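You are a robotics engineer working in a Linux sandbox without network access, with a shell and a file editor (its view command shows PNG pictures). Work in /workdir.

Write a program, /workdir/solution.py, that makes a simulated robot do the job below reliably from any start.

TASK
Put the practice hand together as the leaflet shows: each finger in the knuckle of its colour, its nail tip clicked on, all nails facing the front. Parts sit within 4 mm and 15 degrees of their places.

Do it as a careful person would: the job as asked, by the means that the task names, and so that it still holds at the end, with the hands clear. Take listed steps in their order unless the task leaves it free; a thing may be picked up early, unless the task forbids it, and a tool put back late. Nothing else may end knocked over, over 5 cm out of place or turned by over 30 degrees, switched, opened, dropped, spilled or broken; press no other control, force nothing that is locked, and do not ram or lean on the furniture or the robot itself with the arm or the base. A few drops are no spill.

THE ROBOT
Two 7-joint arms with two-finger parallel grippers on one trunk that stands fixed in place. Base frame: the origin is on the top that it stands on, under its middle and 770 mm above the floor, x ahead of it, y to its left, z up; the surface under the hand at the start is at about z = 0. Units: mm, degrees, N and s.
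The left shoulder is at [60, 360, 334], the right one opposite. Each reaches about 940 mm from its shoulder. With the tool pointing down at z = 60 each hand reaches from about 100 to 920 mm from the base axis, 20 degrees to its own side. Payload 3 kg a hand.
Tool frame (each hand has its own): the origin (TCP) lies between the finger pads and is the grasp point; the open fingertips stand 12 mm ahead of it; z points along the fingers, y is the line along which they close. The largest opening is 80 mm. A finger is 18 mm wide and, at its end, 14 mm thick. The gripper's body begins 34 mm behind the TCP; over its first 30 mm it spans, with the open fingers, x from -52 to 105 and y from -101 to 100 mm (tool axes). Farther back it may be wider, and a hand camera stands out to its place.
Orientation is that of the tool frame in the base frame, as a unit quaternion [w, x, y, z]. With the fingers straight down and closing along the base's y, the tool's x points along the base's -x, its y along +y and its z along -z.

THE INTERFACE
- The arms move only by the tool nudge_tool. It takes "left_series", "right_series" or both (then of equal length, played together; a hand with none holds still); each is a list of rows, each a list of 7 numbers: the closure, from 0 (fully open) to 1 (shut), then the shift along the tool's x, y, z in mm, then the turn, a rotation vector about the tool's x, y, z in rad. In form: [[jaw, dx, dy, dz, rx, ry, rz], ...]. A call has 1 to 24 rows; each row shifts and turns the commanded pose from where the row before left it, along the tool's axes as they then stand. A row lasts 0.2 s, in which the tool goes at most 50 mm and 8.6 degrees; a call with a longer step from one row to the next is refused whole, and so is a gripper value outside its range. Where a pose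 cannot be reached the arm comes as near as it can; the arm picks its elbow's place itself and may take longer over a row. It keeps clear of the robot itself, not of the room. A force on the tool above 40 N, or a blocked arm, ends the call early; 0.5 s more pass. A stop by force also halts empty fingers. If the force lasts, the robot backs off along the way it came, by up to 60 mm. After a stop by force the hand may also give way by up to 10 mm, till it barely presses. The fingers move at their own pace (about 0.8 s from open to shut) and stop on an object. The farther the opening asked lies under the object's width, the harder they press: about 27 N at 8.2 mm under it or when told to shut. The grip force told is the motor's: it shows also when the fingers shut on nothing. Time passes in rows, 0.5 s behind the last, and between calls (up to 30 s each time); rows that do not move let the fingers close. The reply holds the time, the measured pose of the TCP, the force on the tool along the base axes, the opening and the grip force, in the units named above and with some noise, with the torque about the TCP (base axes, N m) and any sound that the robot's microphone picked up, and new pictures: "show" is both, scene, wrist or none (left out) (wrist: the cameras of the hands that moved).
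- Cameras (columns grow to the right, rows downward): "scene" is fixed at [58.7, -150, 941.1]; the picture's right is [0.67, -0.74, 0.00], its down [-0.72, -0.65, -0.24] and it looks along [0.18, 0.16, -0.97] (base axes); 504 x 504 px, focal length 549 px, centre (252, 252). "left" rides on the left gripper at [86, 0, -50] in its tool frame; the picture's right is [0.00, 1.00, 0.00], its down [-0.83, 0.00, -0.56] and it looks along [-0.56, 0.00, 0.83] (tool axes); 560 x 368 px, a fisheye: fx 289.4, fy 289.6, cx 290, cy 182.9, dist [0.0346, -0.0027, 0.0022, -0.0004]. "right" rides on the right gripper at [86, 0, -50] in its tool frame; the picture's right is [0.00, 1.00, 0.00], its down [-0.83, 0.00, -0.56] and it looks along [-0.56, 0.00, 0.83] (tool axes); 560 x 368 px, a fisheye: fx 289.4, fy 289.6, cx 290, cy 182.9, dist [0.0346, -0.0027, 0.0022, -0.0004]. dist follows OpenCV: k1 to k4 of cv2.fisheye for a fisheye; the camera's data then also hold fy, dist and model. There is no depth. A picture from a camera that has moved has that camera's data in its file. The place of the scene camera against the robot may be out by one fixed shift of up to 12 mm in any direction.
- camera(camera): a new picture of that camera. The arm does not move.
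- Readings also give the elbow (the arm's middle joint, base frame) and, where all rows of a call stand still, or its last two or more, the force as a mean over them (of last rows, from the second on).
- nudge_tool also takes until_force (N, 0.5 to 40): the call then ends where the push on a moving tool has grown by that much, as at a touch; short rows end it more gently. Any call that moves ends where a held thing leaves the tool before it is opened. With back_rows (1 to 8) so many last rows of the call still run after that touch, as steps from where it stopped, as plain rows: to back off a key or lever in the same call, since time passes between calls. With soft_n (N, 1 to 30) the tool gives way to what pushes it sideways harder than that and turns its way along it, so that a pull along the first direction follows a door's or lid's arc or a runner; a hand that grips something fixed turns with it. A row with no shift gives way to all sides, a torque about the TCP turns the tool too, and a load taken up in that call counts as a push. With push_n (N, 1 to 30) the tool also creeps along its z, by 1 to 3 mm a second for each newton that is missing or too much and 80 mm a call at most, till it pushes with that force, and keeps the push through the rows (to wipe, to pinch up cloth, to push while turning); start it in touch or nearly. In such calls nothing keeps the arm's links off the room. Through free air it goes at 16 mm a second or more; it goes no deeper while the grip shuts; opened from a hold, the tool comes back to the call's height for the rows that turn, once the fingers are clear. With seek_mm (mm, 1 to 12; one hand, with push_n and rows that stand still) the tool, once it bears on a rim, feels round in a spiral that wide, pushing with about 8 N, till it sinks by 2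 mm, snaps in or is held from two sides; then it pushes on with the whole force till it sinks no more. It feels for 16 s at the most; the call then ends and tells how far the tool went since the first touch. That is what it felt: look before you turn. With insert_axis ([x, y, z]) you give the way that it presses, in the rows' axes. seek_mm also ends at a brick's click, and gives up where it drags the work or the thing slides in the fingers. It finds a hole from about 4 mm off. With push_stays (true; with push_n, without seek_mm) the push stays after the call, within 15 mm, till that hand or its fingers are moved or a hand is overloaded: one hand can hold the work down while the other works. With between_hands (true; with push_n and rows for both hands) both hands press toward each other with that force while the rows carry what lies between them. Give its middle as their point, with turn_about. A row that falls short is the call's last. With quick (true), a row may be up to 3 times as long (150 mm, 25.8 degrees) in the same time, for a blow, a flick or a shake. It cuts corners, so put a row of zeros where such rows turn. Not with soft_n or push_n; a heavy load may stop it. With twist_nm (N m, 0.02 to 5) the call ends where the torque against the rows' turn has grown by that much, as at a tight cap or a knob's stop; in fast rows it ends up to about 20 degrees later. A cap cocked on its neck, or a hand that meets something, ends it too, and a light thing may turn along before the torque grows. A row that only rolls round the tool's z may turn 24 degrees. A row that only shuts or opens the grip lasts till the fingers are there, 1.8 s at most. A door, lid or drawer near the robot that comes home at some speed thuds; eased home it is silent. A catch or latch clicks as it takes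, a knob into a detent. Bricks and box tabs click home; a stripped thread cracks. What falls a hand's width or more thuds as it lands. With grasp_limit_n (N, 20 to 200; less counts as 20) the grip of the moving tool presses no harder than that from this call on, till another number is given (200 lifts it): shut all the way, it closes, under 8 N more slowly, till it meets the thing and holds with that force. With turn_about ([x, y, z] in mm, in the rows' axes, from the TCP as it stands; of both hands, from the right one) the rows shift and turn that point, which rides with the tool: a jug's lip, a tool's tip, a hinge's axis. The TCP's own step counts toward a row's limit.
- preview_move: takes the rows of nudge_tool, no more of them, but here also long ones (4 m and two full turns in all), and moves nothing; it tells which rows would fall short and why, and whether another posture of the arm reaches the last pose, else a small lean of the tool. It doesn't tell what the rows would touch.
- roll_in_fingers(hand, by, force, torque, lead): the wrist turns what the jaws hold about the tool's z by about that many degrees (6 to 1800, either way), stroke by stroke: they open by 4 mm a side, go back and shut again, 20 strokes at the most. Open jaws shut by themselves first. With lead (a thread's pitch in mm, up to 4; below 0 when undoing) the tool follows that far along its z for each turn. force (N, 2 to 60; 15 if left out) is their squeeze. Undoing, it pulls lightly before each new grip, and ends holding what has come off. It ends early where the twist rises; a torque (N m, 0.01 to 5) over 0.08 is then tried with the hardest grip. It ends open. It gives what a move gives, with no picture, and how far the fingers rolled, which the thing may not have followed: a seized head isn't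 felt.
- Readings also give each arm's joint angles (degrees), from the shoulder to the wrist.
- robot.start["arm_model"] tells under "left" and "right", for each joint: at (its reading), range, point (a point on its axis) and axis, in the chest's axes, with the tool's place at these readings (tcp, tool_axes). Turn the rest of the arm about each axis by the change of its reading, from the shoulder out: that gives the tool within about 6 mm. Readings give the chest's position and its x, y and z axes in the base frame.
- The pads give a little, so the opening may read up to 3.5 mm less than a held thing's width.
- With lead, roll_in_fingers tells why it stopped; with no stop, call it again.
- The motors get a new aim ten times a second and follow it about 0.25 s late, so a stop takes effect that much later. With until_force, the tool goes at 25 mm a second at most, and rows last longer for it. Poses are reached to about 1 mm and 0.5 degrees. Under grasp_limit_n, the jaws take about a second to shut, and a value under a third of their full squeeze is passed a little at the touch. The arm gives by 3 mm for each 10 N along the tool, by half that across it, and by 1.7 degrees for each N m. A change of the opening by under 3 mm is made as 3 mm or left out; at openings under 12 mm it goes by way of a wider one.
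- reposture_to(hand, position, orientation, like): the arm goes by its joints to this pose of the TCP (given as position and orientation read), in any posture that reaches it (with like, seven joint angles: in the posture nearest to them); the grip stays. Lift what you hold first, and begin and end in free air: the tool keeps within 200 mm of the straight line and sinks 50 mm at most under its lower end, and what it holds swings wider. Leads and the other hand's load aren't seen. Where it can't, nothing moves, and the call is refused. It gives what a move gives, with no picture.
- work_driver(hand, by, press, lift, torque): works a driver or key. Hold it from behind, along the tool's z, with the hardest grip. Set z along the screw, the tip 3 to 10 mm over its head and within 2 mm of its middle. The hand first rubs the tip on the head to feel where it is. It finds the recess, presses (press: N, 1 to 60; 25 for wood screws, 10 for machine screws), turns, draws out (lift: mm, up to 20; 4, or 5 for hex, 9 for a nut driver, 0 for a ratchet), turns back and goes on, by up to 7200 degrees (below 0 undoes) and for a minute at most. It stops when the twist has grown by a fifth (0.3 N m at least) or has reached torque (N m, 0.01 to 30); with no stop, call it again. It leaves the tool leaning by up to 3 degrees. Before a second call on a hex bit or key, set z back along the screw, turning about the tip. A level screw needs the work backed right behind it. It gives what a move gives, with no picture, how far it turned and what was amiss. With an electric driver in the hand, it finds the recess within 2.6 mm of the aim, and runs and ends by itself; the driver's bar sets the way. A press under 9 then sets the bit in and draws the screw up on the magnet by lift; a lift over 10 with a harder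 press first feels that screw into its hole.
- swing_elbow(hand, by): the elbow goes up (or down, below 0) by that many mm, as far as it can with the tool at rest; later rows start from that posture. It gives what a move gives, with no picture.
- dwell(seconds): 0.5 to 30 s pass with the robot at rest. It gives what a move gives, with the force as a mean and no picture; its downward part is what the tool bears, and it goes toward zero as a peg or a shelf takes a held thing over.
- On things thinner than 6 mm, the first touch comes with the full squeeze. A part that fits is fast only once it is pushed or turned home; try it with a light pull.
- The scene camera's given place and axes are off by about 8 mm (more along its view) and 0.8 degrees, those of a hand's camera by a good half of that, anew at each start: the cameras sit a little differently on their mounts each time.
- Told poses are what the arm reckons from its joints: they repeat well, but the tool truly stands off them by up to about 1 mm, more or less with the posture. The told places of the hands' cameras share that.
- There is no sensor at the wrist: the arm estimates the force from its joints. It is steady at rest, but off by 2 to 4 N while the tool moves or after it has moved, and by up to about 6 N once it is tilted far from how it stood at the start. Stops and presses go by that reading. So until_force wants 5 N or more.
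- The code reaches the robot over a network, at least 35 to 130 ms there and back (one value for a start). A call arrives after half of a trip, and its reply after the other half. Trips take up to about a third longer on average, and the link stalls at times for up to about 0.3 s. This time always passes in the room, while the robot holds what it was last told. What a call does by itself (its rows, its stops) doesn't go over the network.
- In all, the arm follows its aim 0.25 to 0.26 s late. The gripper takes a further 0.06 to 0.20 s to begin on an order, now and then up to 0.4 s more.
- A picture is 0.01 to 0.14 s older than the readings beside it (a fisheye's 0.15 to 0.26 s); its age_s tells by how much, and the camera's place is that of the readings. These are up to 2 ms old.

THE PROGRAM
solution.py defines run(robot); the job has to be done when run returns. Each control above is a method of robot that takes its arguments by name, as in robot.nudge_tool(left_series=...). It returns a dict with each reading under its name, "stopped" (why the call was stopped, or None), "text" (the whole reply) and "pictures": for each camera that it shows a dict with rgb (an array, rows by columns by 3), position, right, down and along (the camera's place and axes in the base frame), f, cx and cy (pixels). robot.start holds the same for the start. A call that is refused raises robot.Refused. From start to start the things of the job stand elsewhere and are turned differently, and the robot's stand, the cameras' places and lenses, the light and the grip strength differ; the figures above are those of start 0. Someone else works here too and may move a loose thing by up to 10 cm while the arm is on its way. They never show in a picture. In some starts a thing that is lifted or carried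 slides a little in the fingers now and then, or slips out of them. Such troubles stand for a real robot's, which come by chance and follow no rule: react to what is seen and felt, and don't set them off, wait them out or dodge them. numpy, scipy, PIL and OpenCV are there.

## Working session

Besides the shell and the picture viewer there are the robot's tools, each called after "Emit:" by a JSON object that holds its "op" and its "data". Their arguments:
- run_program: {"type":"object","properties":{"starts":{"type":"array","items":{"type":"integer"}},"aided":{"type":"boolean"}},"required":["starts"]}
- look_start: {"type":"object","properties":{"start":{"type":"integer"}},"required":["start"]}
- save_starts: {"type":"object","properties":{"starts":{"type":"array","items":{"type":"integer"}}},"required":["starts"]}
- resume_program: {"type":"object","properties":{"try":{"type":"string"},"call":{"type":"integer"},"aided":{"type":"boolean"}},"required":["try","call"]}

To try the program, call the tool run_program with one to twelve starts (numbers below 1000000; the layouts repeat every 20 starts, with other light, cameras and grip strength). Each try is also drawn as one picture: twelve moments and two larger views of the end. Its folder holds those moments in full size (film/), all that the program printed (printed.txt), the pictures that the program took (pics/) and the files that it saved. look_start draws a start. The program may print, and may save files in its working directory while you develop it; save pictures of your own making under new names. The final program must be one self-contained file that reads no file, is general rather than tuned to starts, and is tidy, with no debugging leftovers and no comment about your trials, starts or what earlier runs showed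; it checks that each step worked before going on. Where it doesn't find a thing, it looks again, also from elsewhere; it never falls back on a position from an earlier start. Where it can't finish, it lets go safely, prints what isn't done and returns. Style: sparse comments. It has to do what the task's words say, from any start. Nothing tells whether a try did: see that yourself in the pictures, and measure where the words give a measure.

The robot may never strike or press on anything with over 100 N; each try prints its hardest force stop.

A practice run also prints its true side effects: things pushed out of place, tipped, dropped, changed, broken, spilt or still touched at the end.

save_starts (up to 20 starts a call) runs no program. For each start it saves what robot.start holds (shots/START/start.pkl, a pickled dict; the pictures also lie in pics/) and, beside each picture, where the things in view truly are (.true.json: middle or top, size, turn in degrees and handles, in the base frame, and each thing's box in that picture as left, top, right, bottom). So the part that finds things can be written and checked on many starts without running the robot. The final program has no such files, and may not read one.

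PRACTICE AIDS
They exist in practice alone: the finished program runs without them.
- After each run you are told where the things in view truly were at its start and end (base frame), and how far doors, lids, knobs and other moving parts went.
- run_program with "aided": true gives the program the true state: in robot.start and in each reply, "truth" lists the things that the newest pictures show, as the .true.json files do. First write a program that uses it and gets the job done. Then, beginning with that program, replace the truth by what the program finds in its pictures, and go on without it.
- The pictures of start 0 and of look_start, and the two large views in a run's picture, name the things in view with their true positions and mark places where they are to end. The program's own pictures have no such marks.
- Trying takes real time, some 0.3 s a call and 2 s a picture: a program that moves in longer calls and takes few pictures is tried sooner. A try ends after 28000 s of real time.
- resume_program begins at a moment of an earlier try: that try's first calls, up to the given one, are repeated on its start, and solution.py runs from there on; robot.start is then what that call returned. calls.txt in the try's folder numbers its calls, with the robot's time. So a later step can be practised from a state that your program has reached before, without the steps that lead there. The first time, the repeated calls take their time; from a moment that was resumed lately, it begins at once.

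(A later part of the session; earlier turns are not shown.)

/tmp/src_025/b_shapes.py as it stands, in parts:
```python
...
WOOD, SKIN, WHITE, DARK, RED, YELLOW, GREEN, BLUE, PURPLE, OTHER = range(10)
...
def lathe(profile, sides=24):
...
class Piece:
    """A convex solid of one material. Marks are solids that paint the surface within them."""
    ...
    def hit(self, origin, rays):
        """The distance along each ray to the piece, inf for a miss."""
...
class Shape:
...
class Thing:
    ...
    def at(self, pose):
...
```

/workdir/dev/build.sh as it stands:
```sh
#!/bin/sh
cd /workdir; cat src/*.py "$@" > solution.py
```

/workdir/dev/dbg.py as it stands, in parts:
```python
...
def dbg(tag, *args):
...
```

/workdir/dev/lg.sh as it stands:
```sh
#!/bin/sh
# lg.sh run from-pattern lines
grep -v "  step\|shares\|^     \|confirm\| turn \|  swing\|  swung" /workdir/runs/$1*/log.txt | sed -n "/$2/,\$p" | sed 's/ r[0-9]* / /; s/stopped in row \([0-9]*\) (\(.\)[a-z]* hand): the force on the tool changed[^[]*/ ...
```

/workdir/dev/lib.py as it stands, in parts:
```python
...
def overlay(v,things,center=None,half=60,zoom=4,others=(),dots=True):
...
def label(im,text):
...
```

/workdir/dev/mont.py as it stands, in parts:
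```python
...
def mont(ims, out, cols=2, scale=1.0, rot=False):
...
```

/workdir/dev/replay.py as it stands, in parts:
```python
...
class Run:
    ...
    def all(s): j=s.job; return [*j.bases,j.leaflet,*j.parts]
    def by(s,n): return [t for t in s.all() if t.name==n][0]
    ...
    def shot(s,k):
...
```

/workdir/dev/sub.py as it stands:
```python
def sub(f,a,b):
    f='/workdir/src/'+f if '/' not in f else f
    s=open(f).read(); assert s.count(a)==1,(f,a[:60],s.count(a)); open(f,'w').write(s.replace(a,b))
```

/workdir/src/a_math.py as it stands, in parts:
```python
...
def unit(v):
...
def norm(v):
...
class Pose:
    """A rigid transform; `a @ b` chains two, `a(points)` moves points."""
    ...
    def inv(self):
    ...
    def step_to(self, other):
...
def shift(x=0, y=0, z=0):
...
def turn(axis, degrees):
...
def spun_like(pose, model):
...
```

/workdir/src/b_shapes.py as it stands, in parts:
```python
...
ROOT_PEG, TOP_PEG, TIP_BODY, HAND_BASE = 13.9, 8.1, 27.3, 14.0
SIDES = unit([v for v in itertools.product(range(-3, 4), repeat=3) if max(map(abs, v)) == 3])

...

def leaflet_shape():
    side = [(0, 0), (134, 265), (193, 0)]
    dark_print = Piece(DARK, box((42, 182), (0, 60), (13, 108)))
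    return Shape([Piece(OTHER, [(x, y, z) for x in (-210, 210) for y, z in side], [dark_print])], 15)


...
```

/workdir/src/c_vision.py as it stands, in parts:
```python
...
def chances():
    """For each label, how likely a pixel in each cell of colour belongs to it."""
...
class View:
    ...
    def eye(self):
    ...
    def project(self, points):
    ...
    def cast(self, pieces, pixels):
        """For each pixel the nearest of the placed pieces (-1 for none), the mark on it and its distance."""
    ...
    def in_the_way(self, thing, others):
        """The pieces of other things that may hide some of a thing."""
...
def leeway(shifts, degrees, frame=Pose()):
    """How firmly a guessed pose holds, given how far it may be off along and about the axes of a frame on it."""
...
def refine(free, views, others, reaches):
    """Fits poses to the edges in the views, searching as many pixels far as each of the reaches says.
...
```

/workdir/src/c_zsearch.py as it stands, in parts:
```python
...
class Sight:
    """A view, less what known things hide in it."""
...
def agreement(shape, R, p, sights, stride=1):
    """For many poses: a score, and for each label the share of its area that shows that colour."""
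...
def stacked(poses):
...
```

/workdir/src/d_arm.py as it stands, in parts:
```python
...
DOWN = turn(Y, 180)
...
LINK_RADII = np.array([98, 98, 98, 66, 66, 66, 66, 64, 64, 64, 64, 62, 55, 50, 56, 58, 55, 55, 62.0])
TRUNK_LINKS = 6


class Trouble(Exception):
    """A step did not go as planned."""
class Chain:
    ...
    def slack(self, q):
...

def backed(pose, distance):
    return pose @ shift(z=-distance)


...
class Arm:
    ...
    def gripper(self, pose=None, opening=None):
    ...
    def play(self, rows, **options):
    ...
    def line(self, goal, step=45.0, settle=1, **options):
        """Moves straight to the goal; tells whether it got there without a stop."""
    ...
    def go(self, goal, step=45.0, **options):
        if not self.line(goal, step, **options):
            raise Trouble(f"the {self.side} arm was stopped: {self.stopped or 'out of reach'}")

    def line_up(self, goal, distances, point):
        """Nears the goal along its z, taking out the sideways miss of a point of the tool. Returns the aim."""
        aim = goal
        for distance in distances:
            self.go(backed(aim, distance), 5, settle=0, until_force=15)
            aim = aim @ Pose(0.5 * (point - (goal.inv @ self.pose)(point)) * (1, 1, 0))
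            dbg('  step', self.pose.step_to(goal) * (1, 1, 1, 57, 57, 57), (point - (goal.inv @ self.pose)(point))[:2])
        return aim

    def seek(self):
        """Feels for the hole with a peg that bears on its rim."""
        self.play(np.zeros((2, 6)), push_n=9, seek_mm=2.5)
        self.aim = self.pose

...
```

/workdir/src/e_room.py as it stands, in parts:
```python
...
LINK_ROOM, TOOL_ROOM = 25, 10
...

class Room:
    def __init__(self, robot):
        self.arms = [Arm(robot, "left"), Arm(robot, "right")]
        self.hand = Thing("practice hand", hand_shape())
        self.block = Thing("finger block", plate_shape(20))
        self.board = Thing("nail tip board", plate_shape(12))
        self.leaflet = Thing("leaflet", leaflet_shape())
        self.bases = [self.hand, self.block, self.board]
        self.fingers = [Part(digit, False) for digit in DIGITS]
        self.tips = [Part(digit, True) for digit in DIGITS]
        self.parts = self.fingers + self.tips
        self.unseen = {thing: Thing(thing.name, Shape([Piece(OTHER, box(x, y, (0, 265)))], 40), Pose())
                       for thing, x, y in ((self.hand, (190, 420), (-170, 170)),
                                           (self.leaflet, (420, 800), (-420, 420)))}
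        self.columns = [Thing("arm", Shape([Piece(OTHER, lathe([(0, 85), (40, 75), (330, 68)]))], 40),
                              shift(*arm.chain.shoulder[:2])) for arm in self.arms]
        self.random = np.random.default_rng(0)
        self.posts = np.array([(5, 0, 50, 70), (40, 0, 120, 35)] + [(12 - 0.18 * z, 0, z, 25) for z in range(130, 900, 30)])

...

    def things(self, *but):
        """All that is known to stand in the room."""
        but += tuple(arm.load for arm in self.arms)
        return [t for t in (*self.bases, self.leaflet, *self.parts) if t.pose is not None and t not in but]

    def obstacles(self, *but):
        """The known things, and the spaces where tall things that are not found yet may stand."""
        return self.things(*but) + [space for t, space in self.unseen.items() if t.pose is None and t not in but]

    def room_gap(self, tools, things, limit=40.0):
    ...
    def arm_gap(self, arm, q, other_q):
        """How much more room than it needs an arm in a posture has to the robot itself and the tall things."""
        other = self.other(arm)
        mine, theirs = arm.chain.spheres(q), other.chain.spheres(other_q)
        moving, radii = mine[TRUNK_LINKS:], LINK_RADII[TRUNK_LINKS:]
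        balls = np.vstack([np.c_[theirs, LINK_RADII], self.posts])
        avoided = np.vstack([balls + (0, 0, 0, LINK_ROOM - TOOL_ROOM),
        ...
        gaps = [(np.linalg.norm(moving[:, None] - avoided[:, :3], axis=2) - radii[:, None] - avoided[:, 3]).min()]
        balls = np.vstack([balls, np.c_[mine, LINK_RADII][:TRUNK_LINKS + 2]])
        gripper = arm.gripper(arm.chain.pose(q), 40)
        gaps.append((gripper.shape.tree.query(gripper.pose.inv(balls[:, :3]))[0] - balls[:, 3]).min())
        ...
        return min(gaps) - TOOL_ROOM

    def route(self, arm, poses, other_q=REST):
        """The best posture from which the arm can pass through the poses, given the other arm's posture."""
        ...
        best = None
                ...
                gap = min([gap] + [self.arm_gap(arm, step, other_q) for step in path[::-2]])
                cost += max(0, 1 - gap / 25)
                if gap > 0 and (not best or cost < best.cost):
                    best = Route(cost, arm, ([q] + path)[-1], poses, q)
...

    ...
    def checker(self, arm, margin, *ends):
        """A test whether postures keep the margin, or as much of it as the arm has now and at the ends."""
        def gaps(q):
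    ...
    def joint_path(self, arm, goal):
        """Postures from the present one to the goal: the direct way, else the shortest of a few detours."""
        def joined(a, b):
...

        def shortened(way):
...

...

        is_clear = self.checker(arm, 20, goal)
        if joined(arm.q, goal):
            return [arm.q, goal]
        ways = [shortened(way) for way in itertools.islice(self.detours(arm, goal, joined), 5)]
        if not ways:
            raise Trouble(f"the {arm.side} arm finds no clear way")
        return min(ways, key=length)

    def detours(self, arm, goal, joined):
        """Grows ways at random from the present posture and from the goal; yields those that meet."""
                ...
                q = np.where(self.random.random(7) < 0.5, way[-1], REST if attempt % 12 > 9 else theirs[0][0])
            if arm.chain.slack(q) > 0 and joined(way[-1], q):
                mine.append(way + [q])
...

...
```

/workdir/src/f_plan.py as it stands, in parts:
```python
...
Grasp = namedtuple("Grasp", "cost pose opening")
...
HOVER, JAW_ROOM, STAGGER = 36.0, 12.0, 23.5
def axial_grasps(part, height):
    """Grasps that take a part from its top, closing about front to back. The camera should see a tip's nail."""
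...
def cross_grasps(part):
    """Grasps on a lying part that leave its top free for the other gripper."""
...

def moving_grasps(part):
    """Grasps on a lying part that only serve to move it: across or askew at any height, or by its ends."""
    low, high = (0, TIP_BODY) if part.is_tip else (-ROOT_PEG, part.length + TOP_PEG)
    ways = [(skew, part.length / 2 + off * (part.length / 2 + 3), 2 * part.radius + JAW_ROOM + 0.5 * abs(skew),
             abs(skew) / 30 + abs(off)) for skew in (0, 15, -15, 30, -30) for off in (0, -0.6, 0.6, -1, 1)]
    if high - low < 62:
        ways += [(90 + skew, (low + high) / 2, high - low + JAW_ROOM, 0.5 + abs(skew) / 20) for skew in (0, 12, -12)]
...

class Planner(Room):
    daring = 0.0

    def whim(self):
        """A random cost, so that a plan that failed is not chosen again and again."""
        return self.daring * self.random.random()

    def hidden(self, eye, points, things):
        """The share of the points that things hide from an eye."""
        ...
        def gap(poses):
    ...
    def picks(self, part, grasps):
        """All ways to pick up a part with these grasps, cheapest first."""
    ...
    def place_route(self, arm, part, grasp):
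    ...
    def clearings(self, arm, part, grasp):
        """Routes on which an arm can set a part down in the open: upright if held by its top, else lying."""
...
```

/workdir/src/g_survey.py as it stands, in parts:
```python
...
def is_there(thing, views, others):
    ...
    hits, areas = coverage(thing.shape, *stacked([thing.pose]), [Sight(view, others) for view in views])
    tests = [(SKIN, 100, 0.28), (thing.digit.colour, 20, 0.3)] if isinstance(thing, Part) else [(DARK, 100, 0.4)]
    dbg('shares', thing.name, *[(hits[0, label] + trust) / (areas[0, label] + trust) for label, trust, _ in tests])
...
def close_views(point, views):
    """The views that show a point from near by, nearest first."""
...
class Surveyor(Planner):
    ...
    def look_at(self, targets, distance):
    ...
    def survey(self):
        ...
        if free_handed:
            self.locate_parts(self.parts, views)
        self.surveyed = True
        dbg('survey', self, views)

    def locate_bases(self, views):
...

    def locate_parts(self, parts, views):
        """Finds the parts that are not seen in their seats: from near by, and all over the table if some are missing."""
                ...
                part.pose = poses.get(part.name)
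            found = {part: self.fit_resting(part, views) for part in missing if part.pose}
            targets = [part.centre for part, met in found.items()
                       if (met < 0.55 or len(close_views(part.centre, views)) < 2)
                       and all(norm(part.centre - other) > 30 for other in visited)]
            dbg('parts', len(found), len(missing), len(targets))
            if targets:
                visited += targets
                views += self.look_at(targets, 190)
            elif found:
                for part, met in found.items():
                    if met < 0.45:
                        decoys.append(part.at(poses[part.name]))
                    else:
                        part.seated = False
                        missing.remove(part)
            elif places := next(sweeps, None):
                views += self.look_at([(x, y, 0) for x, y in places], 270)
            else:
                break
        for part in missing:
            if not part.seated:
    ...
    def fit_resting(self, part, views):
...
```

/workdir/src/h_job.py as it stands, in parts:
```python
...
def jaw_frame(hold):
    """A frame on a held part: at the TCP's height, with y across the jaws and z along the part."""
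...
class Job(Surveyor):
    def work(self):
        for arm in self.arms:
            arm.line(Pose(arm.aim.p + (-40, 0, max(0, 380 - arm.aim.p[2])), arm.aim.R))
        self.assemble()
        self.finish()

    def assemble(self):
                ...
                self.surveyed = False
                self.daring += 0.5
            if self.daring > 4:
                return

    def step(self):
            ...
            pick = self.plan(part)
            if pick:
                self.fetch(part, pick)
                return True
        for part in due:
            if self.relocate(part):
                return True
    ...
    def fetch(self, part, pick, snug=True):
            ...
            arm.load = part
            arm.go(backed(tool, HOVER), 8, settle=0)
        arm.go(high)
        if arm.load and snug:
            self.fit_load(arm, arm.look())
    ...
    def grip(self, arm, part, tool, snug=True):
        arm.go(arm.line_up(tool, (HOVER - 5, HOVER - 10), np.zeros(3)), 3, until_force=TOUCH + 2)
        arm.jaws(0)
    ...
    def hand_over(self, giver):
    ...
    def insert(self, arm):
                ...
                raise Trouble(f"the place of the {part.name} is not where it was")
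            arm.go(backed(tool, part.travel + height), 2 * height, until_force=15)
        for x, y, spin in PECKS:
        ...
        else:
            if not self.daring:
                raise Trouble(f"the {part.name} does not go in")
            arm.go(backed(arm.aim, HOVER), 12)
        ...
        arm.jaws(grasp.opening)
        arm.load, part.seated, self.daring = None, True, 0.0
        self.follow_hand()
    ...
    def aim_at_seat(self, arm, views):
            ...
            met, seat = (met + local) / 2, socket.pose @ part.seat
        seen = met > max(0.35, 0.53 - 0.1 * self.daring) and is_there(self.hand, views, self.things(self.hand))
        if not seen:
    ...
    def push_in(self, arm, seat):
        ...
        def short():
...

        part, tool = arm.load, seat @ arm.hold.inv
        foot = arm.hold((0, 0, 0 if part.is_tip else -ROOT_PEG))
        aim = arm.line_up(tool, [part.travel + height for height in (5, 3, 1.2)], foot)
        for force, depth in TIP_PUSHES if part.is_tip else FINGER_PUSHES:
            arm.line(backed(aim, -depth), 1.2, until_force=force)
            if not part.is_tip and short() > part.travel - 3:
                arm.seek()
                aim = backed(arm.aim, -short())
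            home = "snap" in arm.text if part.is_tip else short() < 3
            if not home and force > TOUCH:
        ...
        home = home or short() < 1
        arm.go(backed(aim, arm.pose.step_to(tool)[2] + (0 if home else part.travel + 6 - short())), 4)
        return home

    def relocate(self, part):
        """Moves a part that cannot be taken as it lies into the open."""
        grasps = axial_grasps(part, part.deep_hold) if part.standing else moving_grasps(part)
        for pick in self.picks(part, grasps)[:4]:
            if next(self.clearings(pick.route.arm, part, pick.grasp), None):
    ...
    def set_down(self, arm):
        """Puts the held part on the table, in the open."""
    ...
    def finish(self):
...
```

```bash
cd /workdir/dev && cat > /tmp/p.py <<'EOF'
from sub import sub
# arm
sub('d_arm.py','''def backed(pose, distance):
    return pose @ shift(z=-distance)
''','''def backed(pose, distance, way=-Z):
    return pose @ Pose(distance * way)
''')
sub('d_arm.py','''        if not self.line(goal, step, **options):
            raise Trouble(f"the {self.side} arm was stopped: {self.stopped or 'out of reach'}")

    def line_up(self, goal, distances, point):
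        """Nears the goal along its z, taking out the sideways miss of a point of the tool. Returns the aim."""
        aim = goal
        for distance in distances:
            self.go(backed(aim, distance), 5, settle=0, until_force=15)
            aim = aim @ Pose(0.5 * (point - (goal.inv @ self.pose)(point)) * (1, 1, 0))
            dbg('  step', self.pose.step_to(goal) * (1, 1, 1, 57, 57, 57), (point - (goal.inv @ self.pose)(point))[:2])
        return aim

    def seek(self):
        """Feels for the hole with a peg that bears on its rim."""
        self.play(np.zeros((2, 6)), push_n=9, seek_mm=2.5)
''','''        if self.line(goal, step, **options):
            if norm(self.pose.p - goal.p) < 6:
                return
            self.aim = self.pose
        raise Trouble(f"the {self.side} arm was stopped: {self.stopped or 'out of reach'}")

    def line_up(self, goal, distances, point=np.zeros(3), way=-Z):
        """Nears the goal from one way, taking out the sideways miss of a point of the tool. Returns the aim."""
        aim = goal
        for distance in distances:
            self.go(backed(aim, distance, way), 5, settle=0, until_force=15)
            miss = point - (goal.inv @ self.pose)(point)
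            aim = aim @ Pose((miss - way * (way @ miss)) / 2)
            dbg('  step', self.pose.step_to(goal) * (1, 1, 1, 57, 57, 57), miss[:2])
        return aim

    def seek(self, axis):
        """Feels for the hole with a peg that bears on its rim."""
        self.play(np.zeros((2, 6)), push_n=9, seek_mm=2.5, insert_axis=axis.tolist())
''')
# shapes
sub('b_shapes.py','''SIDES = unit(''','''PINS = np.array([(-55, 29.5, 12), (0, 29.5, 12), (55, 29.5, 12), (-28.2, -35.5, 12), (28.2, -35.5, 12)])
SIDES = unit(''')
sub('b_shapes.py','''def leaflet_shape():''','''def pins_shape():
    return Shape([Piece(DARK, pin + lathe([(0, 4.3), (5, 4.3)], 8)) for pin in PINS], 3)


def leaflet_shape():''')
# room
sub('e_room.py','''        self.leaflet = Thing(''','''        self.pins = Thing("pins", pins_shape())
        self.leaflet = Thing(''')
sub('e_room.py','''class Room:
    def __init__(self, robot):
''','''class Room:
    def __init__(self, robot):
        self.setbacks = 0
''')
sub('e_room.py','''    def things(self, *but):''','''    def whim(self):
        """A random cost that grows with the setbacks, so that a plan that failed is not chosen again and again."""
        return self.setbacks / 2 * self.random.random()

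    def things(self, *but):''')
sub('e_room.py','''        return self.things(*but) + [space for t, space in self.unseen.items() if t.pose is None and t not in but]
''','''        spaces = [space for t, space in self.unseen.items() if t.pose is None and t not in but]
        return self.things(*but) + spaces + ([self.pins] if self.pins.pose and self.board not in but else [])
''')
sub('e_room.py','''        balls = np.vstack([balls, np.c_[mine, LINK_RADII][:TRUNK_LINKS + 2]])
''','''        own = np.linalg.norm(mine[FOREARM:, None] - mine[:TRUNK_LINKS], axis=2) - LINK_RADII[:TRUNK_LINKS]
        gaps.append((own.min(1) - LINK_RADII[FOREARM:]).min() - LINK_ROOM + TOOL_ROOM)
        balls = np.vstack([balls, np.c_[mine, LINK_RADII][:TRUNK_LINKS + 2]])
''')
sub('d_arm.py','TRUNK_LINKS = 6\n','TRUNK_LINKS, FOREARM = 6, 12\n')
sub('e_room.py','''                cost += max(0, 1 - gap / 25)
''','''                cost += max(0, 1 - gap / 25) + self.whim()
''')
sub('e_room.py','''        is_clear = self.checker(arm, 20, goal)
        if joined(arm.q, goal):
            return [arm.q, goal]
        ways = [shortened(way) for way in itertools.islice(self.detours(arm, goal, joined), 5)]
        if not ways:
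            raise Trouble(f"the {arm.side} arm finds no clear way")
        return min(ways, key=length)
''','''        for margin in (20, 10):
            is_clear = self.checker(arm, margin, goal)
            if joined(arm.q, goal):
                return [arm.q, goal]
            ways = [shortened(way) for way in itertools.islice(self.detours(arm, goal, joined), 5)]
            if ways:
                return min(ways, key=length)
        raise Trouble(f"the {arm.side} arm finds no clear way")
''')
sub('e_room.py','if arm.chain.slack(q) > 0 and joined(way[-1], q):','if arm.chain.slack(q) > -0.05 and joined(way[-1], q):')
# plan
sub('f_plan.py','''class Planner(Room):
    daring = 0.0

    def whim(self):
        """A random cost, so that a plan that failed is not chosen again and again."""
        return self.daring * self.random.random()

''','''class Planner(Room):
''')
sub('f_plan.py','''def moving_grasps(part):
    """Grasps on a lying part that only serve to move it: across or askew at any height, or by its ends."""
''','''def moving_grasps(part):
    """Grasps that only serve to move a part: from any side, leaning, askew, or by the ends of a lying one."""
    if part.standing:
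        return [Grasp(abs(lean) / 30, shift(z=part.deep_hold) @ turn(Z, yaw) @ DOWN @ turn(Y, lean),
                      2 * part.radius + JAW_ROOM) for yaw in range(0, 360, 30) for lean in (0, 15, -15, 30, -30)]
''')
# survey
sub('g_survey.py','(thing.digit.colour, 20, 0.3)]','(thing.digit.colour, 20, 0.25)]')
sub('g_survey.py','''            self.locate_parts(self.parts, views)
        self.surveyed = True
''','''            self.locate_parts(self.parts, views)
        self.locate_pins()
        self.surveyed = True
''')
sub('g_survey.py','''    def locate_parts(self, parts, views):''','''    def locate_pins(self):
        """The board looks alike both ways round; the tips that stand on its pins tell which way it lies."""
        feet = [tip.pose.p for tip in self.tips if tip.pose and tip.standing]
        for pose in (self.board.pose, self.board.pose @ turn(Z, 180)):
            as_before = self.pins.pose and (self.pins.pose.inv @ pose).angle < 45
            if as_before or feet and cKDTree(feet).query(pose(PINS))[0].min() < 4:
                self.pins.pose = pose
                return

    def locate_parts(self, parts, views):''')
sub('g_survey.py','''            found = {part: self.fit_resting(part, views) for part in missing if part.pose}
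            targets = [part.centre for part, met in found.items()
                       if (met < 0.55 or len(close_views(part.centre, views)) < 2)
                       and all(norm(part.centre - other) > 30 for other in visited)]
            dbg('parts', len(found), len(missing), len(targets))
            if targets:
                visited += targets
                views += self.look_at(targets, 190)
            elif found:
                for part, met in found.items():
                    if met < 0.45:
                        decoys.append(part.at(poses[part.name]))
                    else:
                        part.seated = False
                        missing.remove(part)
            elif places := next(sweeps, None):
                views += self.look_at([(x, y, 0) for x, y in places], 270)
            else:
                break
''','''            found, targets = [part for part in missing if part.pose], []
            for part in found:
                met = self.fit_resting(part, views)
                doubtful = met < 0.55 or len(close_views(part.centre, views)) < 2
                if doubtful and all(norm(part.centre - other) > 30 for other in visited):
                    targets.append(part.centre)
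                elif met < max(0.33, 0.45 - 0.04 * self.setbacks):
                    decoys.append(part.at(poses[part.name]))
                else:
                    part.seated = False
                    missing.remove(part)
            dbg('parts', len(found), len(missing), len(targets))
            if found:
                visited += targets
                views += self.look_at(targets, 190)
            elif places := next(sweeps, None):
                views += self.look_at([(x, y, 0) for x, y in places], 270)
            else:
                break
''')
# job
sub('h_job.py','''                self.daring += 0.5
            if self.daring > 4:
                return
''','''                self.setbacks += 1
            if self.setbacks > 14:
                return
''')
sub('h_job.py','''        for arm in self.arms:
            if arm.load:
                self.insert(arm) if arm.hold.R[2, 2] < -0.9 else self.hand_over(arm)
                return True
''','''        stuck = self.setbacks % 4 == 3
        for arm in self.arms:
            if arm.load:
                go_on = self.insert if arm.hold.R[2, 2] < -0.97 else self.hand_over
                self.set_down(arm) if stuck else go_on(arm)
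                return True
''')
sub('h_job.py','''            if pick:
                self.fetch(part, pick)
                return True
''','''            if pick:
                if not (stuck and self.relocate(part)):
                    self.fetch(part, pick)
                return True
''')
sub('h_job.py','''            arm.go(backed(tool, HOVER), 8, settle=0)
        arm.go(high)
''','''            arm.go(shift(z=20) @ tool if part.standing else backed(tool, HOVER), 8, settle=0)
        arm.go(high)
''')
sub('h_job.py','(HOVER - 5, HOVER - 10), np.zeros(3)), 3,','(HOVER - 5, HOVER - 10)), 3,')
sub('h_job.py','arm.go(backed(tool, part.travel + height), 2 * height, until_force=15)','arm.go(backed(tool, part.travel + height, arm.hold.R[:, 2]), 2 * height, until_force=15)')
sub('h_job.py','            if not self.daring:\n','            if not self.setbacks:\n')
sub('h_job.py','arm.load, part.seated, self.daring = None, True, 0.0','arm.load, part.seated, self.setbacks = None, True, 0')
sub('h_job.py','0.53 - 0.1 * self.daring','0.53 - 0.05 * self.setbacks')
sub('h_job.py','''        part, tool = arm.load, seat @ arm.hold.inv
        foot =''','''        part, tool, up = arm.load, seat @ arm.hold.inv, arm.hold.R[:, 2]
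        foot =''')
sub('h_job.py','for height in (5, 3, 1.2)], foot)','for height in (5, 3, 1.2)], foot, up)')
sub('h_job.py','arm.line(backed(aim, -depth), 1.2,','arm.line(backed(aim, -depth, up), 1.2,')
sub('h_job.py','''                arm.seek()
                aim = backed(arm.aim, -short())
''','''                arm.seek(-up)
                aim = backed(arm.aim, -short(), up)
''')
sub('h_job.py','''        arm.go(backed(aim, arm.pose.step_to(tool)[2] + (0 if home else part.travel + 6 - short())), 4)
''','''        height = up @ aim.inv(arm.pose.p)
        arm.go(backed(aim, height if home else height + part.travel + 6 - short(), up), 4)
''')
sub('h_job.py','''        grasps = axial_grasps(part, part.deep_hold) if part.standing else moving_grasps(part)
        for pick in self.picks(part, grasps)[:4]:''','''        for pick in self.picks(part, moving_grasps(part))[:4]:''')
sub('h_job.py','        self.daring += 0.5\n        arm.go(hover','        self.setbacks += 1\n        arm.go(hover')
EOF
PYTHONPATH=. python3 /tmp/p.py; grep -n daring ../src/* *.py | head; cat > t93.py <<'EOF'
from t65 import *
r=Run('033_start43'); j=r.job
r.shot(101); p=r.by('middle nail tip'); j.locate_pins(); print(j.pins.pose and j.pins.pose(PINS).round())
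t=time.time(); pk=j.picks(p,moving_grasps(p)); print(len(pk),time.time()-t,[(x.route.arm.side[0],round(x.cost,1),round(x.grasp.cost,1)) for x in pk[:8]])
x=pk[0]; c=next(j.clearings(x.route.arm,p,x.grasp)); print(c.poses[-1].p,(c.poses[-1]@x.grasp.pose.inv).R[:,2],(c.poses[-1]@x.grasp.pose.inv).p)
r=Run('033_start51'); j=r.job
r.shot(0); j.locate_pins(); r.shot(94); p=r.by('thumb nail tip'); print(j.pins.pose(PINS).round(),p.pose.p,p.pose.R[:,2])
t=time.time(); pk=j.picks(p,cross_grasps(p)); print(len(pk),time.time()-t,[(x.route.arm.side[0],round(x.cost,1),round(x.grasp.cost,1)) for x in pk[:8]])
for g in cross_grasps(p): print('%.1f'%j.pins.gap(j.arms[0].gripper(p.pose@g.pose,g.opening)),end=' ')
r=Run('034_start54'); j=r.job
r.shot(0); j.locate_pins(); r.shot(96); p=r.by('thumb nail tip')
t=time.time(); pk=j.picks(p,cross_grasps(p)); print('\n',len(pk),time.time()-t,[(x.route.arm.side[0],round(x.cost,1),round(x.grasp.cost,1)) for x in pk[:8]])
r.shot(106); arm=j.arms[0]; route=j.place_route(arm,arm.load,Grasp(0,arm.hold.inv,31)); t=time.time(); print(len(j.joint_path(arm,route.q)),time.time()-t)
EOF
python3 t93.py
```

```text
sol_034.py:1196:    daring = 0.0
sol_034.py:1200:        return self.daring * self.random.random()
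sol_034.py:1535:                self.daring += 0.5
sol_034.py:1536:            if self.daring > 4:
sol_034.py:1673:            if not self.daring:
sol_034.py:1678:        arm.load, part.seated, self.daring = None, True, 0.0
sol_034.py:1707:        seen = met > max(0.35, 0.53 - 0.1 * self.daring) and is_there(self.hand, views, self.things(self.hand))
sol_034.py:1761:        self.daring += 0.5
[[ 303. -199.   12.]
 [ 297. -254.   12.]
 [ 292. -309.   12.]
 [ 235. -220.   12.]
 [ 230. -276.   12.]]
23 2.811436653137207 [('l', np.float64(1.1), 0.0), ('l', np.float64(1.1), 0.5), ('l', np.float64(1.1), 0.0), ('l', np.float64(1.1), 0.0), ('l', np.float64(1.1), 0.0), ('l', np.float64(1.2), 0.5), ('l', np.float64(1.2), 0.5), ('l', np.float64(1.5), 0.5)]
[470.3 210.   17.5] [0. 0. 1.] [470.3 210.    0.5]
[[ 314. -161.   11.]
 [ 309. -215.   11.]
 [ 305. -270.   11.]
 [ 247. -182.   11.]
 [ 242. -238.   11.]] [ 234.8  -168.78   22.42] [-0.2  -0.98 -0.01]
5 0.8476459980010986 [('l', np.float64(2.1), 0.4), ('l', np.float64(2.4), 0.7), ('r', np.float64(3.6), 0.7), ('l', np.float64(3.7), 0.7), ('r', np.float64(4.0), 0.3)]
1.3 2.6 5.7 -1.9 -0.6 2.7 3.7 1.3 5.7 2.6 3.7 
 11 0.7537455558776855 [('l', np.float64(1.8), 0.4), ('l', np.float64(1.9), 0.4), ('l', np.float64(2.1), 0.7), ('l', np.float64(2.1), 0.7), ('l', np.float64(2.2), 0.3), ('r', np.float64(2.2), 0.3), ('l', np.float64(2.4), 0.5), ('l', np.float64(2.4), 0.7)]
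3 2.0438406467437744
```

```bash
cd /workdir && cat > dev/e28.py <<'EOF'
FROM = ('033_start43', 101)
def SETUP(job):
    job.surveyed = True; job.locate_pins()
    job.work = lambda: (job.assemble(), job.finish())
EOF
sh dev/build.sh dev/dbg.py dev/e28.py
```

```text
(no output)
```

Emit:
{"op": "resume_program", "data": {"try": "033_start43", "call": 445}}

```text
start 43: the program ran to its end; ended at 873 s after 82 calls; force stops 0; side effects: none; picture: runs/037_start43/film.png
truly, at the start (base frame, mm): practice hand middle [243.0, 23.0, 66.0], turned -126.0 degrees; practice thumb middle [364.0, 286.0, 29.0], turned -96.0 degrees; practice index finger middle [329.0, 182.0, 40.0], turned -128.0 degrees; practice middle finger middle [293.0, 281.0, 45.0], turned -100.0 degrees; practice ring finger middle [346.0, 234.0, 42.0], turned -83.0 degrees; practice little finger middle [276.0, 228.0, 34.0], turned -118.0 degrees; red nail tip middle [236.0, -219.0, 31.0], turned -110.0 degrees; yellow nail tip middle [298.0, -253.0, 31.0], turned -85.0 degrees; green nail tip middle [231.0, -275.0, 31.0], turned -73.0 degrees; blue nail tip middle [280.0, -206.0, 20.0], turned -79.0 degrees; purple nail tip middle [293.0, -308.0, 31.0], turned -81.0 degrees; practice hand leaflet middle [615.0, -128.0, 133.0], turned -83.0 degrees; nail tip board middle [269.0, -251.0, 9.0], turned -95.0 degrees
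truly, at the end (base frame, mm): practice hand middle [238.0, 14.0, 66.0], turned -126.0 degrees; practice thumb middle [279.0, 71.0, 98.0], turned -127.0 degrees; practice index finger middle [261.0, 46.0, 147.0], turned -126.0 degrees; practice middle finger middle [245.0, 23.0, 156.0], turned -126.0 degrees; practice ring finger middle [229.0, 1.0, 150.0], turned -121.0 degrees; practice little finger middle [213.0, -20.0, 133.0], turned -126.0 degrees; red nail tip middle [291.0, 87.0, 125.0], turned -136.0 degrees; yellow nail tip middle [264.0, 50.0, 192.0], turned -123.0 degrees; green nail tip middle [245.0, 23.0, 206.0], turned -125.0 degrees; blue nail tip middle [226.0, -2.0, 197.0], turned -121.0 degrees; purple nail tip middle [205.0, -30.0, 170.0], turned -125.0 degrees
the practice hand is complete
```

```bash
cd /workdir && sh dev/lg.sh 037 'fetch' 30 130; for f in runs/033_start43 runs/033_start50 runs/033_start47; do echo $f; grep "load#\|fit#\| down \|base#.*finger\|fetch" $f/log.txt | sed 's/ r[0-9]* / /; s/  */ /g' | awk -v k="$(case $f in *43) echo 'thumb nail';; *50) echo 'middle nail';; *47) echo 'index nail';; esac)" '/fetch/{on=index($0,k)} on' | cut -c1-120; done
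```

```text
c0 t0 fetch middle nail tip left 1.12 True
c9 t748 fit#0 middle nail tip 0.77 [-0.22 0.16 0.17 -0.22 0.02 -0.7 ]
c13 t754 grip -0.70 [-0.18 -1.22 0.31] [1.1 1.1 1.2]
c15 t757 set down middle nail tip [470.52 211.21 17.8 ]
c33 t795 parts 1 0 0
c33 t795 fetch middle nail tip left 1.07 True
c43 t817 fit#1 middle nail tip 0.73 [ 0.43 0.45 -1.31 -0.22 -0.21 -0.75]
c47 t823 grip -0.10 [ 0.12 0.8 -0.56] [0. 1.9 0.8]
c51 t827 load#2 middle nail tip 0.80 [-0.14 0.81 0.8 0.11 0.11 -0.23]
c54 t834 load#3 middle nail tip 0.78 [-0.01 0.86 0.65 0.06 0.03 -0.22]
c54 t834 base#4 practice hand 0.90 [ 0.25 -0.49 -0. -0. 0. 0.09]
c54 t834 base#5 middle finger 0.86 [ 0.33 1.19 0.05 -0.56 0.09 -0.03]
c57 t838 load#6 middle nail tip 0.77 [-0.07 0.78 0.74 -0.03 0.15 -0.54]
c57 t838 base#7 practice hand 0.88 [ 0.04 -0.04 -0. -0. 0. 0.01]
c57 t838 base#8 middle finger 0.84 [ 0.36 1.19 0.18 -0.45 0.15 0.13]
c60 t841 load#9 middle nail tip 0.75 [-0.08 0.72 0.68 -0.02 0.15 -0.84]
c60 t841 base#10 practice hand 0.86 [ 0.02 -0.04 -0. -0. 0. -0.02]
c60 t841 base#11 middle finger 0.83 [ 0.3 1.21 0.32 -0.38 0.19 0.38]
c64 t848 !nudge_tool ['heard: snap']
c64 t848 down -0.52 [ 0.49 -0.44 -0.53 0.27 0.31 -0.1 ] [ 0.2 2.6 13.3] True
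c69 t852 seated#12 middle nail tip
c82 t873 end
runs/033_start43
c354 t588 fetch thumb nail tip left 3.18 True
c361 t602 fit#75 thumb nail tip 0.73 [-0.27 0.18 0.1 0. -0.17 -4.38]
c369 t613 load#76 thumb nail tip 0.72 [ 0.16 0.66 0.01 0.04 -0.1 11.66]
c373 t618 load#77 thumb nail tip 0.70 [ 0.01 0.58 0.06 0.03 -0.04 10.52]
c373 t618 base#79 thumb finger 0.73 [ 0.5 -0.15 -0. -0.66 0.5 0. ]
c376 t625 load#80 thumb nail tip 0.63 [-0.15 0.43 0.04 -0.04 0.15 9.1 ]
c376 t625 base#82 thumb finger 0.70 [-0.42 -0.01 0.29 -0.22 -0.16 -0.39]
c379 t628 load#83 thumb nail tip 0.75 [ 0.04 0.76 0.04 0.04 -0.1 10.76]
c379 t628 base#85 thumb finger 0.68 [-0.39 -0.12 0.54 0.08 0.15 -0.41]
c383 t634 down 0.19 [-0.97 -1.27 0.19 0. -0.09 -0.18] [1.3 0.8 2.2] True
runs/033_start50
c248 t375 fetch middle nail tip left 4.71 True
c257 t398 fit#46 middle nail tip 0.75 [-0.22 0.59 0.4 -0.14 -0.48 -2.23]
c265 t408 load#47 middle nail tip 0.72 [ 0.02 0.45 0.38 -0.06 -0.13 -2.05]
c268 t411 load#48 middle nail tip 0.71 [-0.02 0.37 0.45 0. 0.02 -3.21]
c268 t411 base#50 middle finger 0.83 [ 0.33 0.03 -0.01 -0.05 0.09 0.14]
c271 t414 load#51 middle nail tip 0.69 [-0.06 0.33 0.47 0. 0.04 11.45]
c271 t414 base#53 middle finger 0.80 [ 0.29 0.07 -0.02 -0.06 0.06 0.36]
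c274 t416 load#54 middle nail tip 0.73 [-0.05 0.31 0.36 -0.01 -0.14 11.88]
c274 t416 base#56 middle finger 0.78 [ 0.68 -0.04 -0.28 0.15 0.13 -0.36]
c278 t422 down -0.12 [ 0.6 -0.34 -0.13 -0.05 0.48 -0.05] [-0.8 0.2 9.2] True
runs/033_start47
c516 t835 fetch index nail tip left 2.47 False
c526 t859 fit#99 index nail tip 0.78 [ 0.59 0.43 -0.8 2.1 -1.24 -46. ]
c534 t869 load#100 index nail tip 0.70 [-0.16 -0.03 -0.18 0.06 -0.41 18.62]
c545 t882 fit#101 index nail tip 0.77 [-0.82 -1.18 1.48 -1.76 2.62 22.81]
c559 t898 fit#102 index nail tip 0.83 [-1.86 -0.59 2.2 -1.26 2.45 1.74]
c567 t908 load#103 index nail tip 0.71 [ 0.06 0.43 0.12 -0.05 -0.12 1.09]
c572 t919 load#104 index nail tip 0.57 [ 0.02 -0.13 -0.61 -0.14 0.12 22.87]
c572 t919 base#106 index finger 0.71 [ 0.02 0.48 -0. -0.3 0.02 -0.17]
c575 t923 load#107 index nail tip 0.62 [-0.01 -0.06 -0.38 -0.08 0.09 22.53]
c575 t923 base#109 index finger 0.73 [-0.04 0.31 -0.06 -0.42 0.19 -0.56]
c578 t926 load#110 index nail tip 0.61 [ 0.04 -0.11 -0.45 -0.11 0.03 22.67]
c578 t926 base#112 index finger 0.73 [-0. 0.19 -0.02 -0.35 0.41 -0.24]
c582 t932 down -0.07 [-0.78 -0.5 -0.08 -0.14 -0.41 -0.07] [ 0.4 2.7 11.6] True
```

```bash
cd /workdir/dev && cat > t94.py <<'EOF'
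from replay import *
ims=[]
for n,ks in (('033_start43',(76,83)),('033_start50',(48,54)),('033_start47',(103,110))):
    r=Run(n); j=r.job
    for k in ks:
        p,views=r.shot(k); v=views[-1]; arm=v.arm
        ims.append(label(overlay(v,[p],p.centre,48,4,[t for t in j.things(p)]),'%s %d'%(n,k)))
        base=spun_like(v.pose.inv@p.pose,arm.first_hold); fr=jaw_frame(base); out=[]
        for s in range(-15,36,5):
            p.pose=v.pose@base@turn(Z,s)
            met=refine({p:leeway((0.25,0.3,3),(0.3,0.5,0.3),fr)},[v],j.things(),(3,2,1.5))
            out.append('%d:%.2f'%(s,met))
        print(n,k,*out)
mont([ims[i] for i in (0,2,4,1,3,5)],'/workdir/v/a.png',3)
EOF
python3 t94.py; grep -n "def nail_spin" -A14 ../src/c_zsearch.py
```

```text
033_start43 76 -15:0.65 -10:0.62 -5:0.63 0:0.73 5:0.70 10:0.74 15:0.73 20:0.74 25:0.72 30:0.71 35:0.71
033_start43 83 -15:0.67 -10:0.68 -5:0.63 0:0.75 5:0.72 10:0.74 15:0.74 20:0.74 25:0.72 30:0.72 35:0.72
033_start50 48 -15:0.66 -10:0.68 -5:0.70 0:0.67 5:0.69 10:0.69 15:0.70 20:0.71 25:0.71 30:0.73 35:0.72
033_start50 54 -15:0.67 -10:0.69 -5:0.70 0:0.69 5:0.70 10:0.71 15:0.73 20:0.72 25:0.72 30:0.72 35:0.72
033_start47 103 -15:0.61 -10:0.65 -5:0.62 0:0.63 5:0.66 10:0.61 15:0.62 20:0.59 25:0.60 30:0.57 35:0.58
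033_start47 110 -15:0.53 -10:0.60 -5:0.55 0:0.54 5:0.54 10:0.58 15:0.54 20:0.59 25:0.58 30:0.55 35:0.52
54:def nail_spin(tip, views, others):
55-    """The spin about its axis that would fit a tip best to the colours in the views."""
56-    poses = [tip.pose @ turn(Z, spin) for spin in range(0, 360, 12)]
57-    return 12 * agreement(tip.shape, *stacked(poses), [Sight(view, others) for view in views])[0].argmax()
58-
59-
60-def polished(thing, R, p, sights, jitter):
61-    """Improves each pose by trying small changes: shifts, turns about the vertical and about its own z."""
62-    shape, random, tries = thing.shape, np.random.default_rng(0), 24
63-    for scale in np.geomspace(1, 0.15, 10):
64-        change = random.normal(size=(len(p), tries, 5)) * jitter * scale
65-        change[:, 0] = 0
66-        change = change.reshape(-1, 5)
67-        centres = np.repeat(p + R @ shape.centre, tries, 0) + change[:, :3]
68-        R = turns(Z, np.radians(change[:, 3])) @ np.repeat(R, tries, 0) @ turns(Z, np.radians(change[:, 4]))
```

View /workdir/v/a.png

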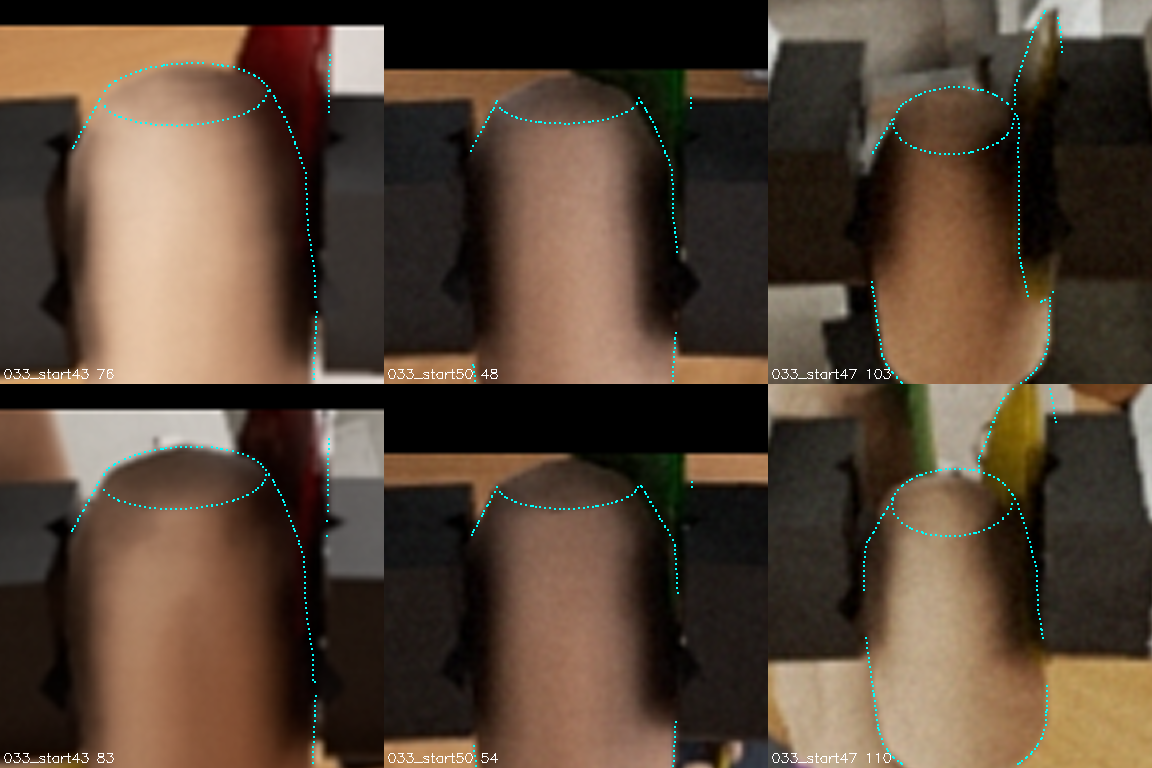

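```bash
cd /workdir/dev && sed -n 1,53p ../src/c_zsearch.py; cat > t95.py <<'EOF'
from replay import *
for n,ks in (('033_start43',(76,83)),('033_start50',(48,54)),('033_start47',(103,104,110))):
    r=Run(n); j=r.job
    for k in ks:
        p,views=r.shot(k); v=views[-1]; arm=v.arm
        base=spun_like(v.pose.inv@p.pose,arm.first_hold)
        S=range(-15,36,5)
        a=agreement(p.shape,*stacked([v.pose@base@turn(Z,s) for s in S]),[Sight(v,j.things())])[0]
        print(n,k,*['%d:%.0f'%(s,x-a.max()) for s,x in zip(S,a)],a.max())
EOF
python3 t95.py
```

```text
# Searching the pictures for things, by the colours that their shapes would show.

Match = namedtuple("Match", "score shares thing")
REWARD = np.array([2, 2, 3, 2, 3, 3, 3, 3, 3, 2], np.float32)
TELLING = np.array([1, 2, 0.2, 1, 2, 2, 2, 2, 2, 1])
WORK_AREA = np.stack(np.meshgrid(np.arange(90, 560, 3.0), np.arange(-480, 481, 3.0)), -1)


class Sight:
    """A view, less what known things hide in it."""

    def __init__(self, view, things):
        self.view, self.eye = view, view.eye
        grid = np.stack(np.meshgrid(*(np.arange(1.5, n, 4) for n in view.camera.size)), -1)
        pieces = [(piece, t.pose) for t in (*things, *view.carried) for piece in t.shape.pieces]
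        self.depth = view.cast(pieces, grid.reshape(-1, 2))[2].reshape(grid.shape[:2]).astype(np.float32) + 2
        self.depth[[0, -1]] = self.depth[:, [0, -1]] = 0

    def read(self, x, y, z):
        """The colour cells at points in the camera's frame, and whether the points are in sight."""
        u, v = (np.clip(w + 0.5, 0, n - 1).astype(np.int32)
                for w, n in zip(self.view.camera.pixels(x, y, z), self.view.camera.size))
        return self.view.cells[v, u], x * x + y * y + z * z < self.depth[v // 4, u // 4] ** 2


def coverage(shape, R, p, sights, stride=1):
    """For many poses and each label: the area that shows that colour, and the area that should."""
    points, labels = shape.points[::stride].T.astype(np.float32), shape.labels[::stride]
    hits, areas = np.zeros((2, len(p), len(labels)), np.float32)
    for sight in sights:
        eye = np.einsum("nji,nj->ni", R, sight.eye.p - p) - shape.centre
        turned = (sight.eye.R.T @ R).astype(np.float32).transpose(1, 0, 2)
        cells, seen = sight.read(*(turned @ points + sight.eye.inv(p).T.astype(np.float32)[..., None]))
        nearness = (300 / np.linalg.norm(eye, axis=1, keepdims=True).clip(shape.radius * 3)) ** 2
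        area = shape.shown[(eye @ SIDES.T).argmax(1), ::stride] * seen * nearness.astype(np.float32)
        hits, areas = hits + area * chances()[labels, cells], areas + area
    return [stride * a @ np.eye(OTHER + 1, dtype=np.float32)[labels] for a in (hits, areas)]


def agreement(shape, R, p, sights, stride=1):
    """For many poses: a score, and for each label the share of its area that shows that colour."""
    hits, areas = coverage(shape, R, p, sights, stride)
    score = hits @ REWARD - areas.sum(1)
    coloured = (hits[:, RED:OTHER].sum(1) + 1) / (areas[:, RED:OTHER].sum(1) + 1)
    return score - 0.7 * areas.sum(1) * np.maximum(0, 1 - coloured / 0.25), hits / (areas + 20)


def stacked(poses):
    return np.array([pose.R for pose in poses]), np.array([pose.p for pose in poses])


033_start43 76 -15:-299 -10:0 -5:-422 0:-137 5:-618 10:-933 15:-777 20:-932 25:-907 30:-876 35:-924 4049.1138
033_start43 83 -15:0 -10:-272 -5:-718 0:-324 5:-668 10:-949 15:-734 20:-956 25:-981 30:-1056 35:-1166 2824.6548
033_start50 48 -15:0 -10:-289 -5:-450 0:-518 5:-356 10:-376 15:-498 20:-492 25:-487 30:-461 35:-666 2062.8638
033_start50 54 -15:0 -10:-211 -5:-330 0:-237 5:-246 10:-12 15:-63 20:-25 25:-3 30:-283 35:-398 2082.518
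033_start47 103 -15:-666 -10:0 -5:-395 0:-343 5:-280 10:-397 15:-743 20:-1525 25:-1007 30:-1403 35:-2763 26.828857
033_start47 104 -15:-1153 -10:-1523 -5:-838 0:-953 5:-1255 10:-1148 15:-177 20:-62 25:-72 30:0 35:-60 920.334
033_start47 110 -15:-813 -10:-651 -5:-72 0:-36 5:-289 10:-489 15:-168 20:-25 25:-216 30:0 35:-162 1605.5996
```

```bash
cd /workdir/dev && cat > t96.py <<'EOF'
from replay import *
def nail_misses(tip, spins, views, others):
    """For each spin, the number of pixels whose colour speaks against the nail lying there."""
    misses = np.zeros(len(spins))
    for view in views:
        around = view.project(tip.pose(lathe([(9, tip.radius + 2), (38, tip.radius + 2)], 8)))
        low, high = np.maximum(around.min(0), 0).astype(int), np.minimum(around.max(0), view.camera.size).astype(int)
        if (high > low).all():
            step = 1 + (high - low).max() // 70
            pixels = np.mgrid[low[0]:high[0]:step, low[1]:high[1]:step].reshape(2, -1).T
            rays, cells = view.rays(pixels), view.cells[pixels[:, 1], pixels[:, 0]]
            depth = view.cast([(tip.shape.pieces[0], tip.pose)] + view.in_the_way(tip, others), pixels)[2]
            coloured, dark = chances()[tip.digit.colour, cells], chances()[DARK, cells]
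            for i, spin in enumerate(spins):
                pose = tip.pose @ turn(Z, spin)
                nail = tip.shape.pieces[1].hit(pose.inv(view.eye.p), rays @ pose.R) < depth
                misses[i] += step ** 2 * (1 - 2 * coloured - dark)[nail].sum()
    return misses
if __name__=='__main__':
  for n,ks in (('033_start43',(76,83)),('033_start50',(48,54)),('033_start47',(103,104,110))):
    r=Run(n); j=r.job
    for k in ks:
        p,views=r.shot(k); v=views[-1]; arm=v.arm
        p.pose=v.pose@spun_like(v.pose.inv@p.pose,arm.first_hold)
        S=range(-15,36,5); t=time.time()
        a=nail_misses(p,S,[v],j.things())
        print(n,k,*['%d:%.0f'%(s,x-a.min()) for s,x in zip(S,a)],'%.0f %.2fs'%(a.min(),time.time()-t))
EOF
python3 t96.py
```

```text
033_start43 76 -15:79 -10:20 -5:0 0:26 5:84 10:144 15:188 20:221 25:261 30:293 35:328 -510 0.05s
033_start43 83 -15:0 -10:25 -5:59 0:88 5:135 10:195 15:226 20:251 25:281 30:304 35:317 -345 0.00s
033_start50 48 -15:0 -10:24 -5:35 0:41 5:66 10:79 15:81 20:99 25:111 30:119 35:140 -298 0.00s
033_start50 54 -15:0 -10:26 -5:31 0:46 5:68 10:91 15:99 20:103 25:115 30:126 35:134 -288 0.00s
033_start47 103 -15:107 -10:15 -5:0 0:15 5:50 10:96 15:148 20:186 25:233 30:263 35:306 84 0.00s
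033_start47 104 -15:511 -10:449 -5:367 0:279 5:189 10:136 15:93 20:28 25:0 30:24 35:70 -230 0.00s
033_start47 110 -15:453 -10:392 -5:304 0:223 5:145 10:104 15:56 20:0 25:17 30:65 35:110 -200 0.00s
```

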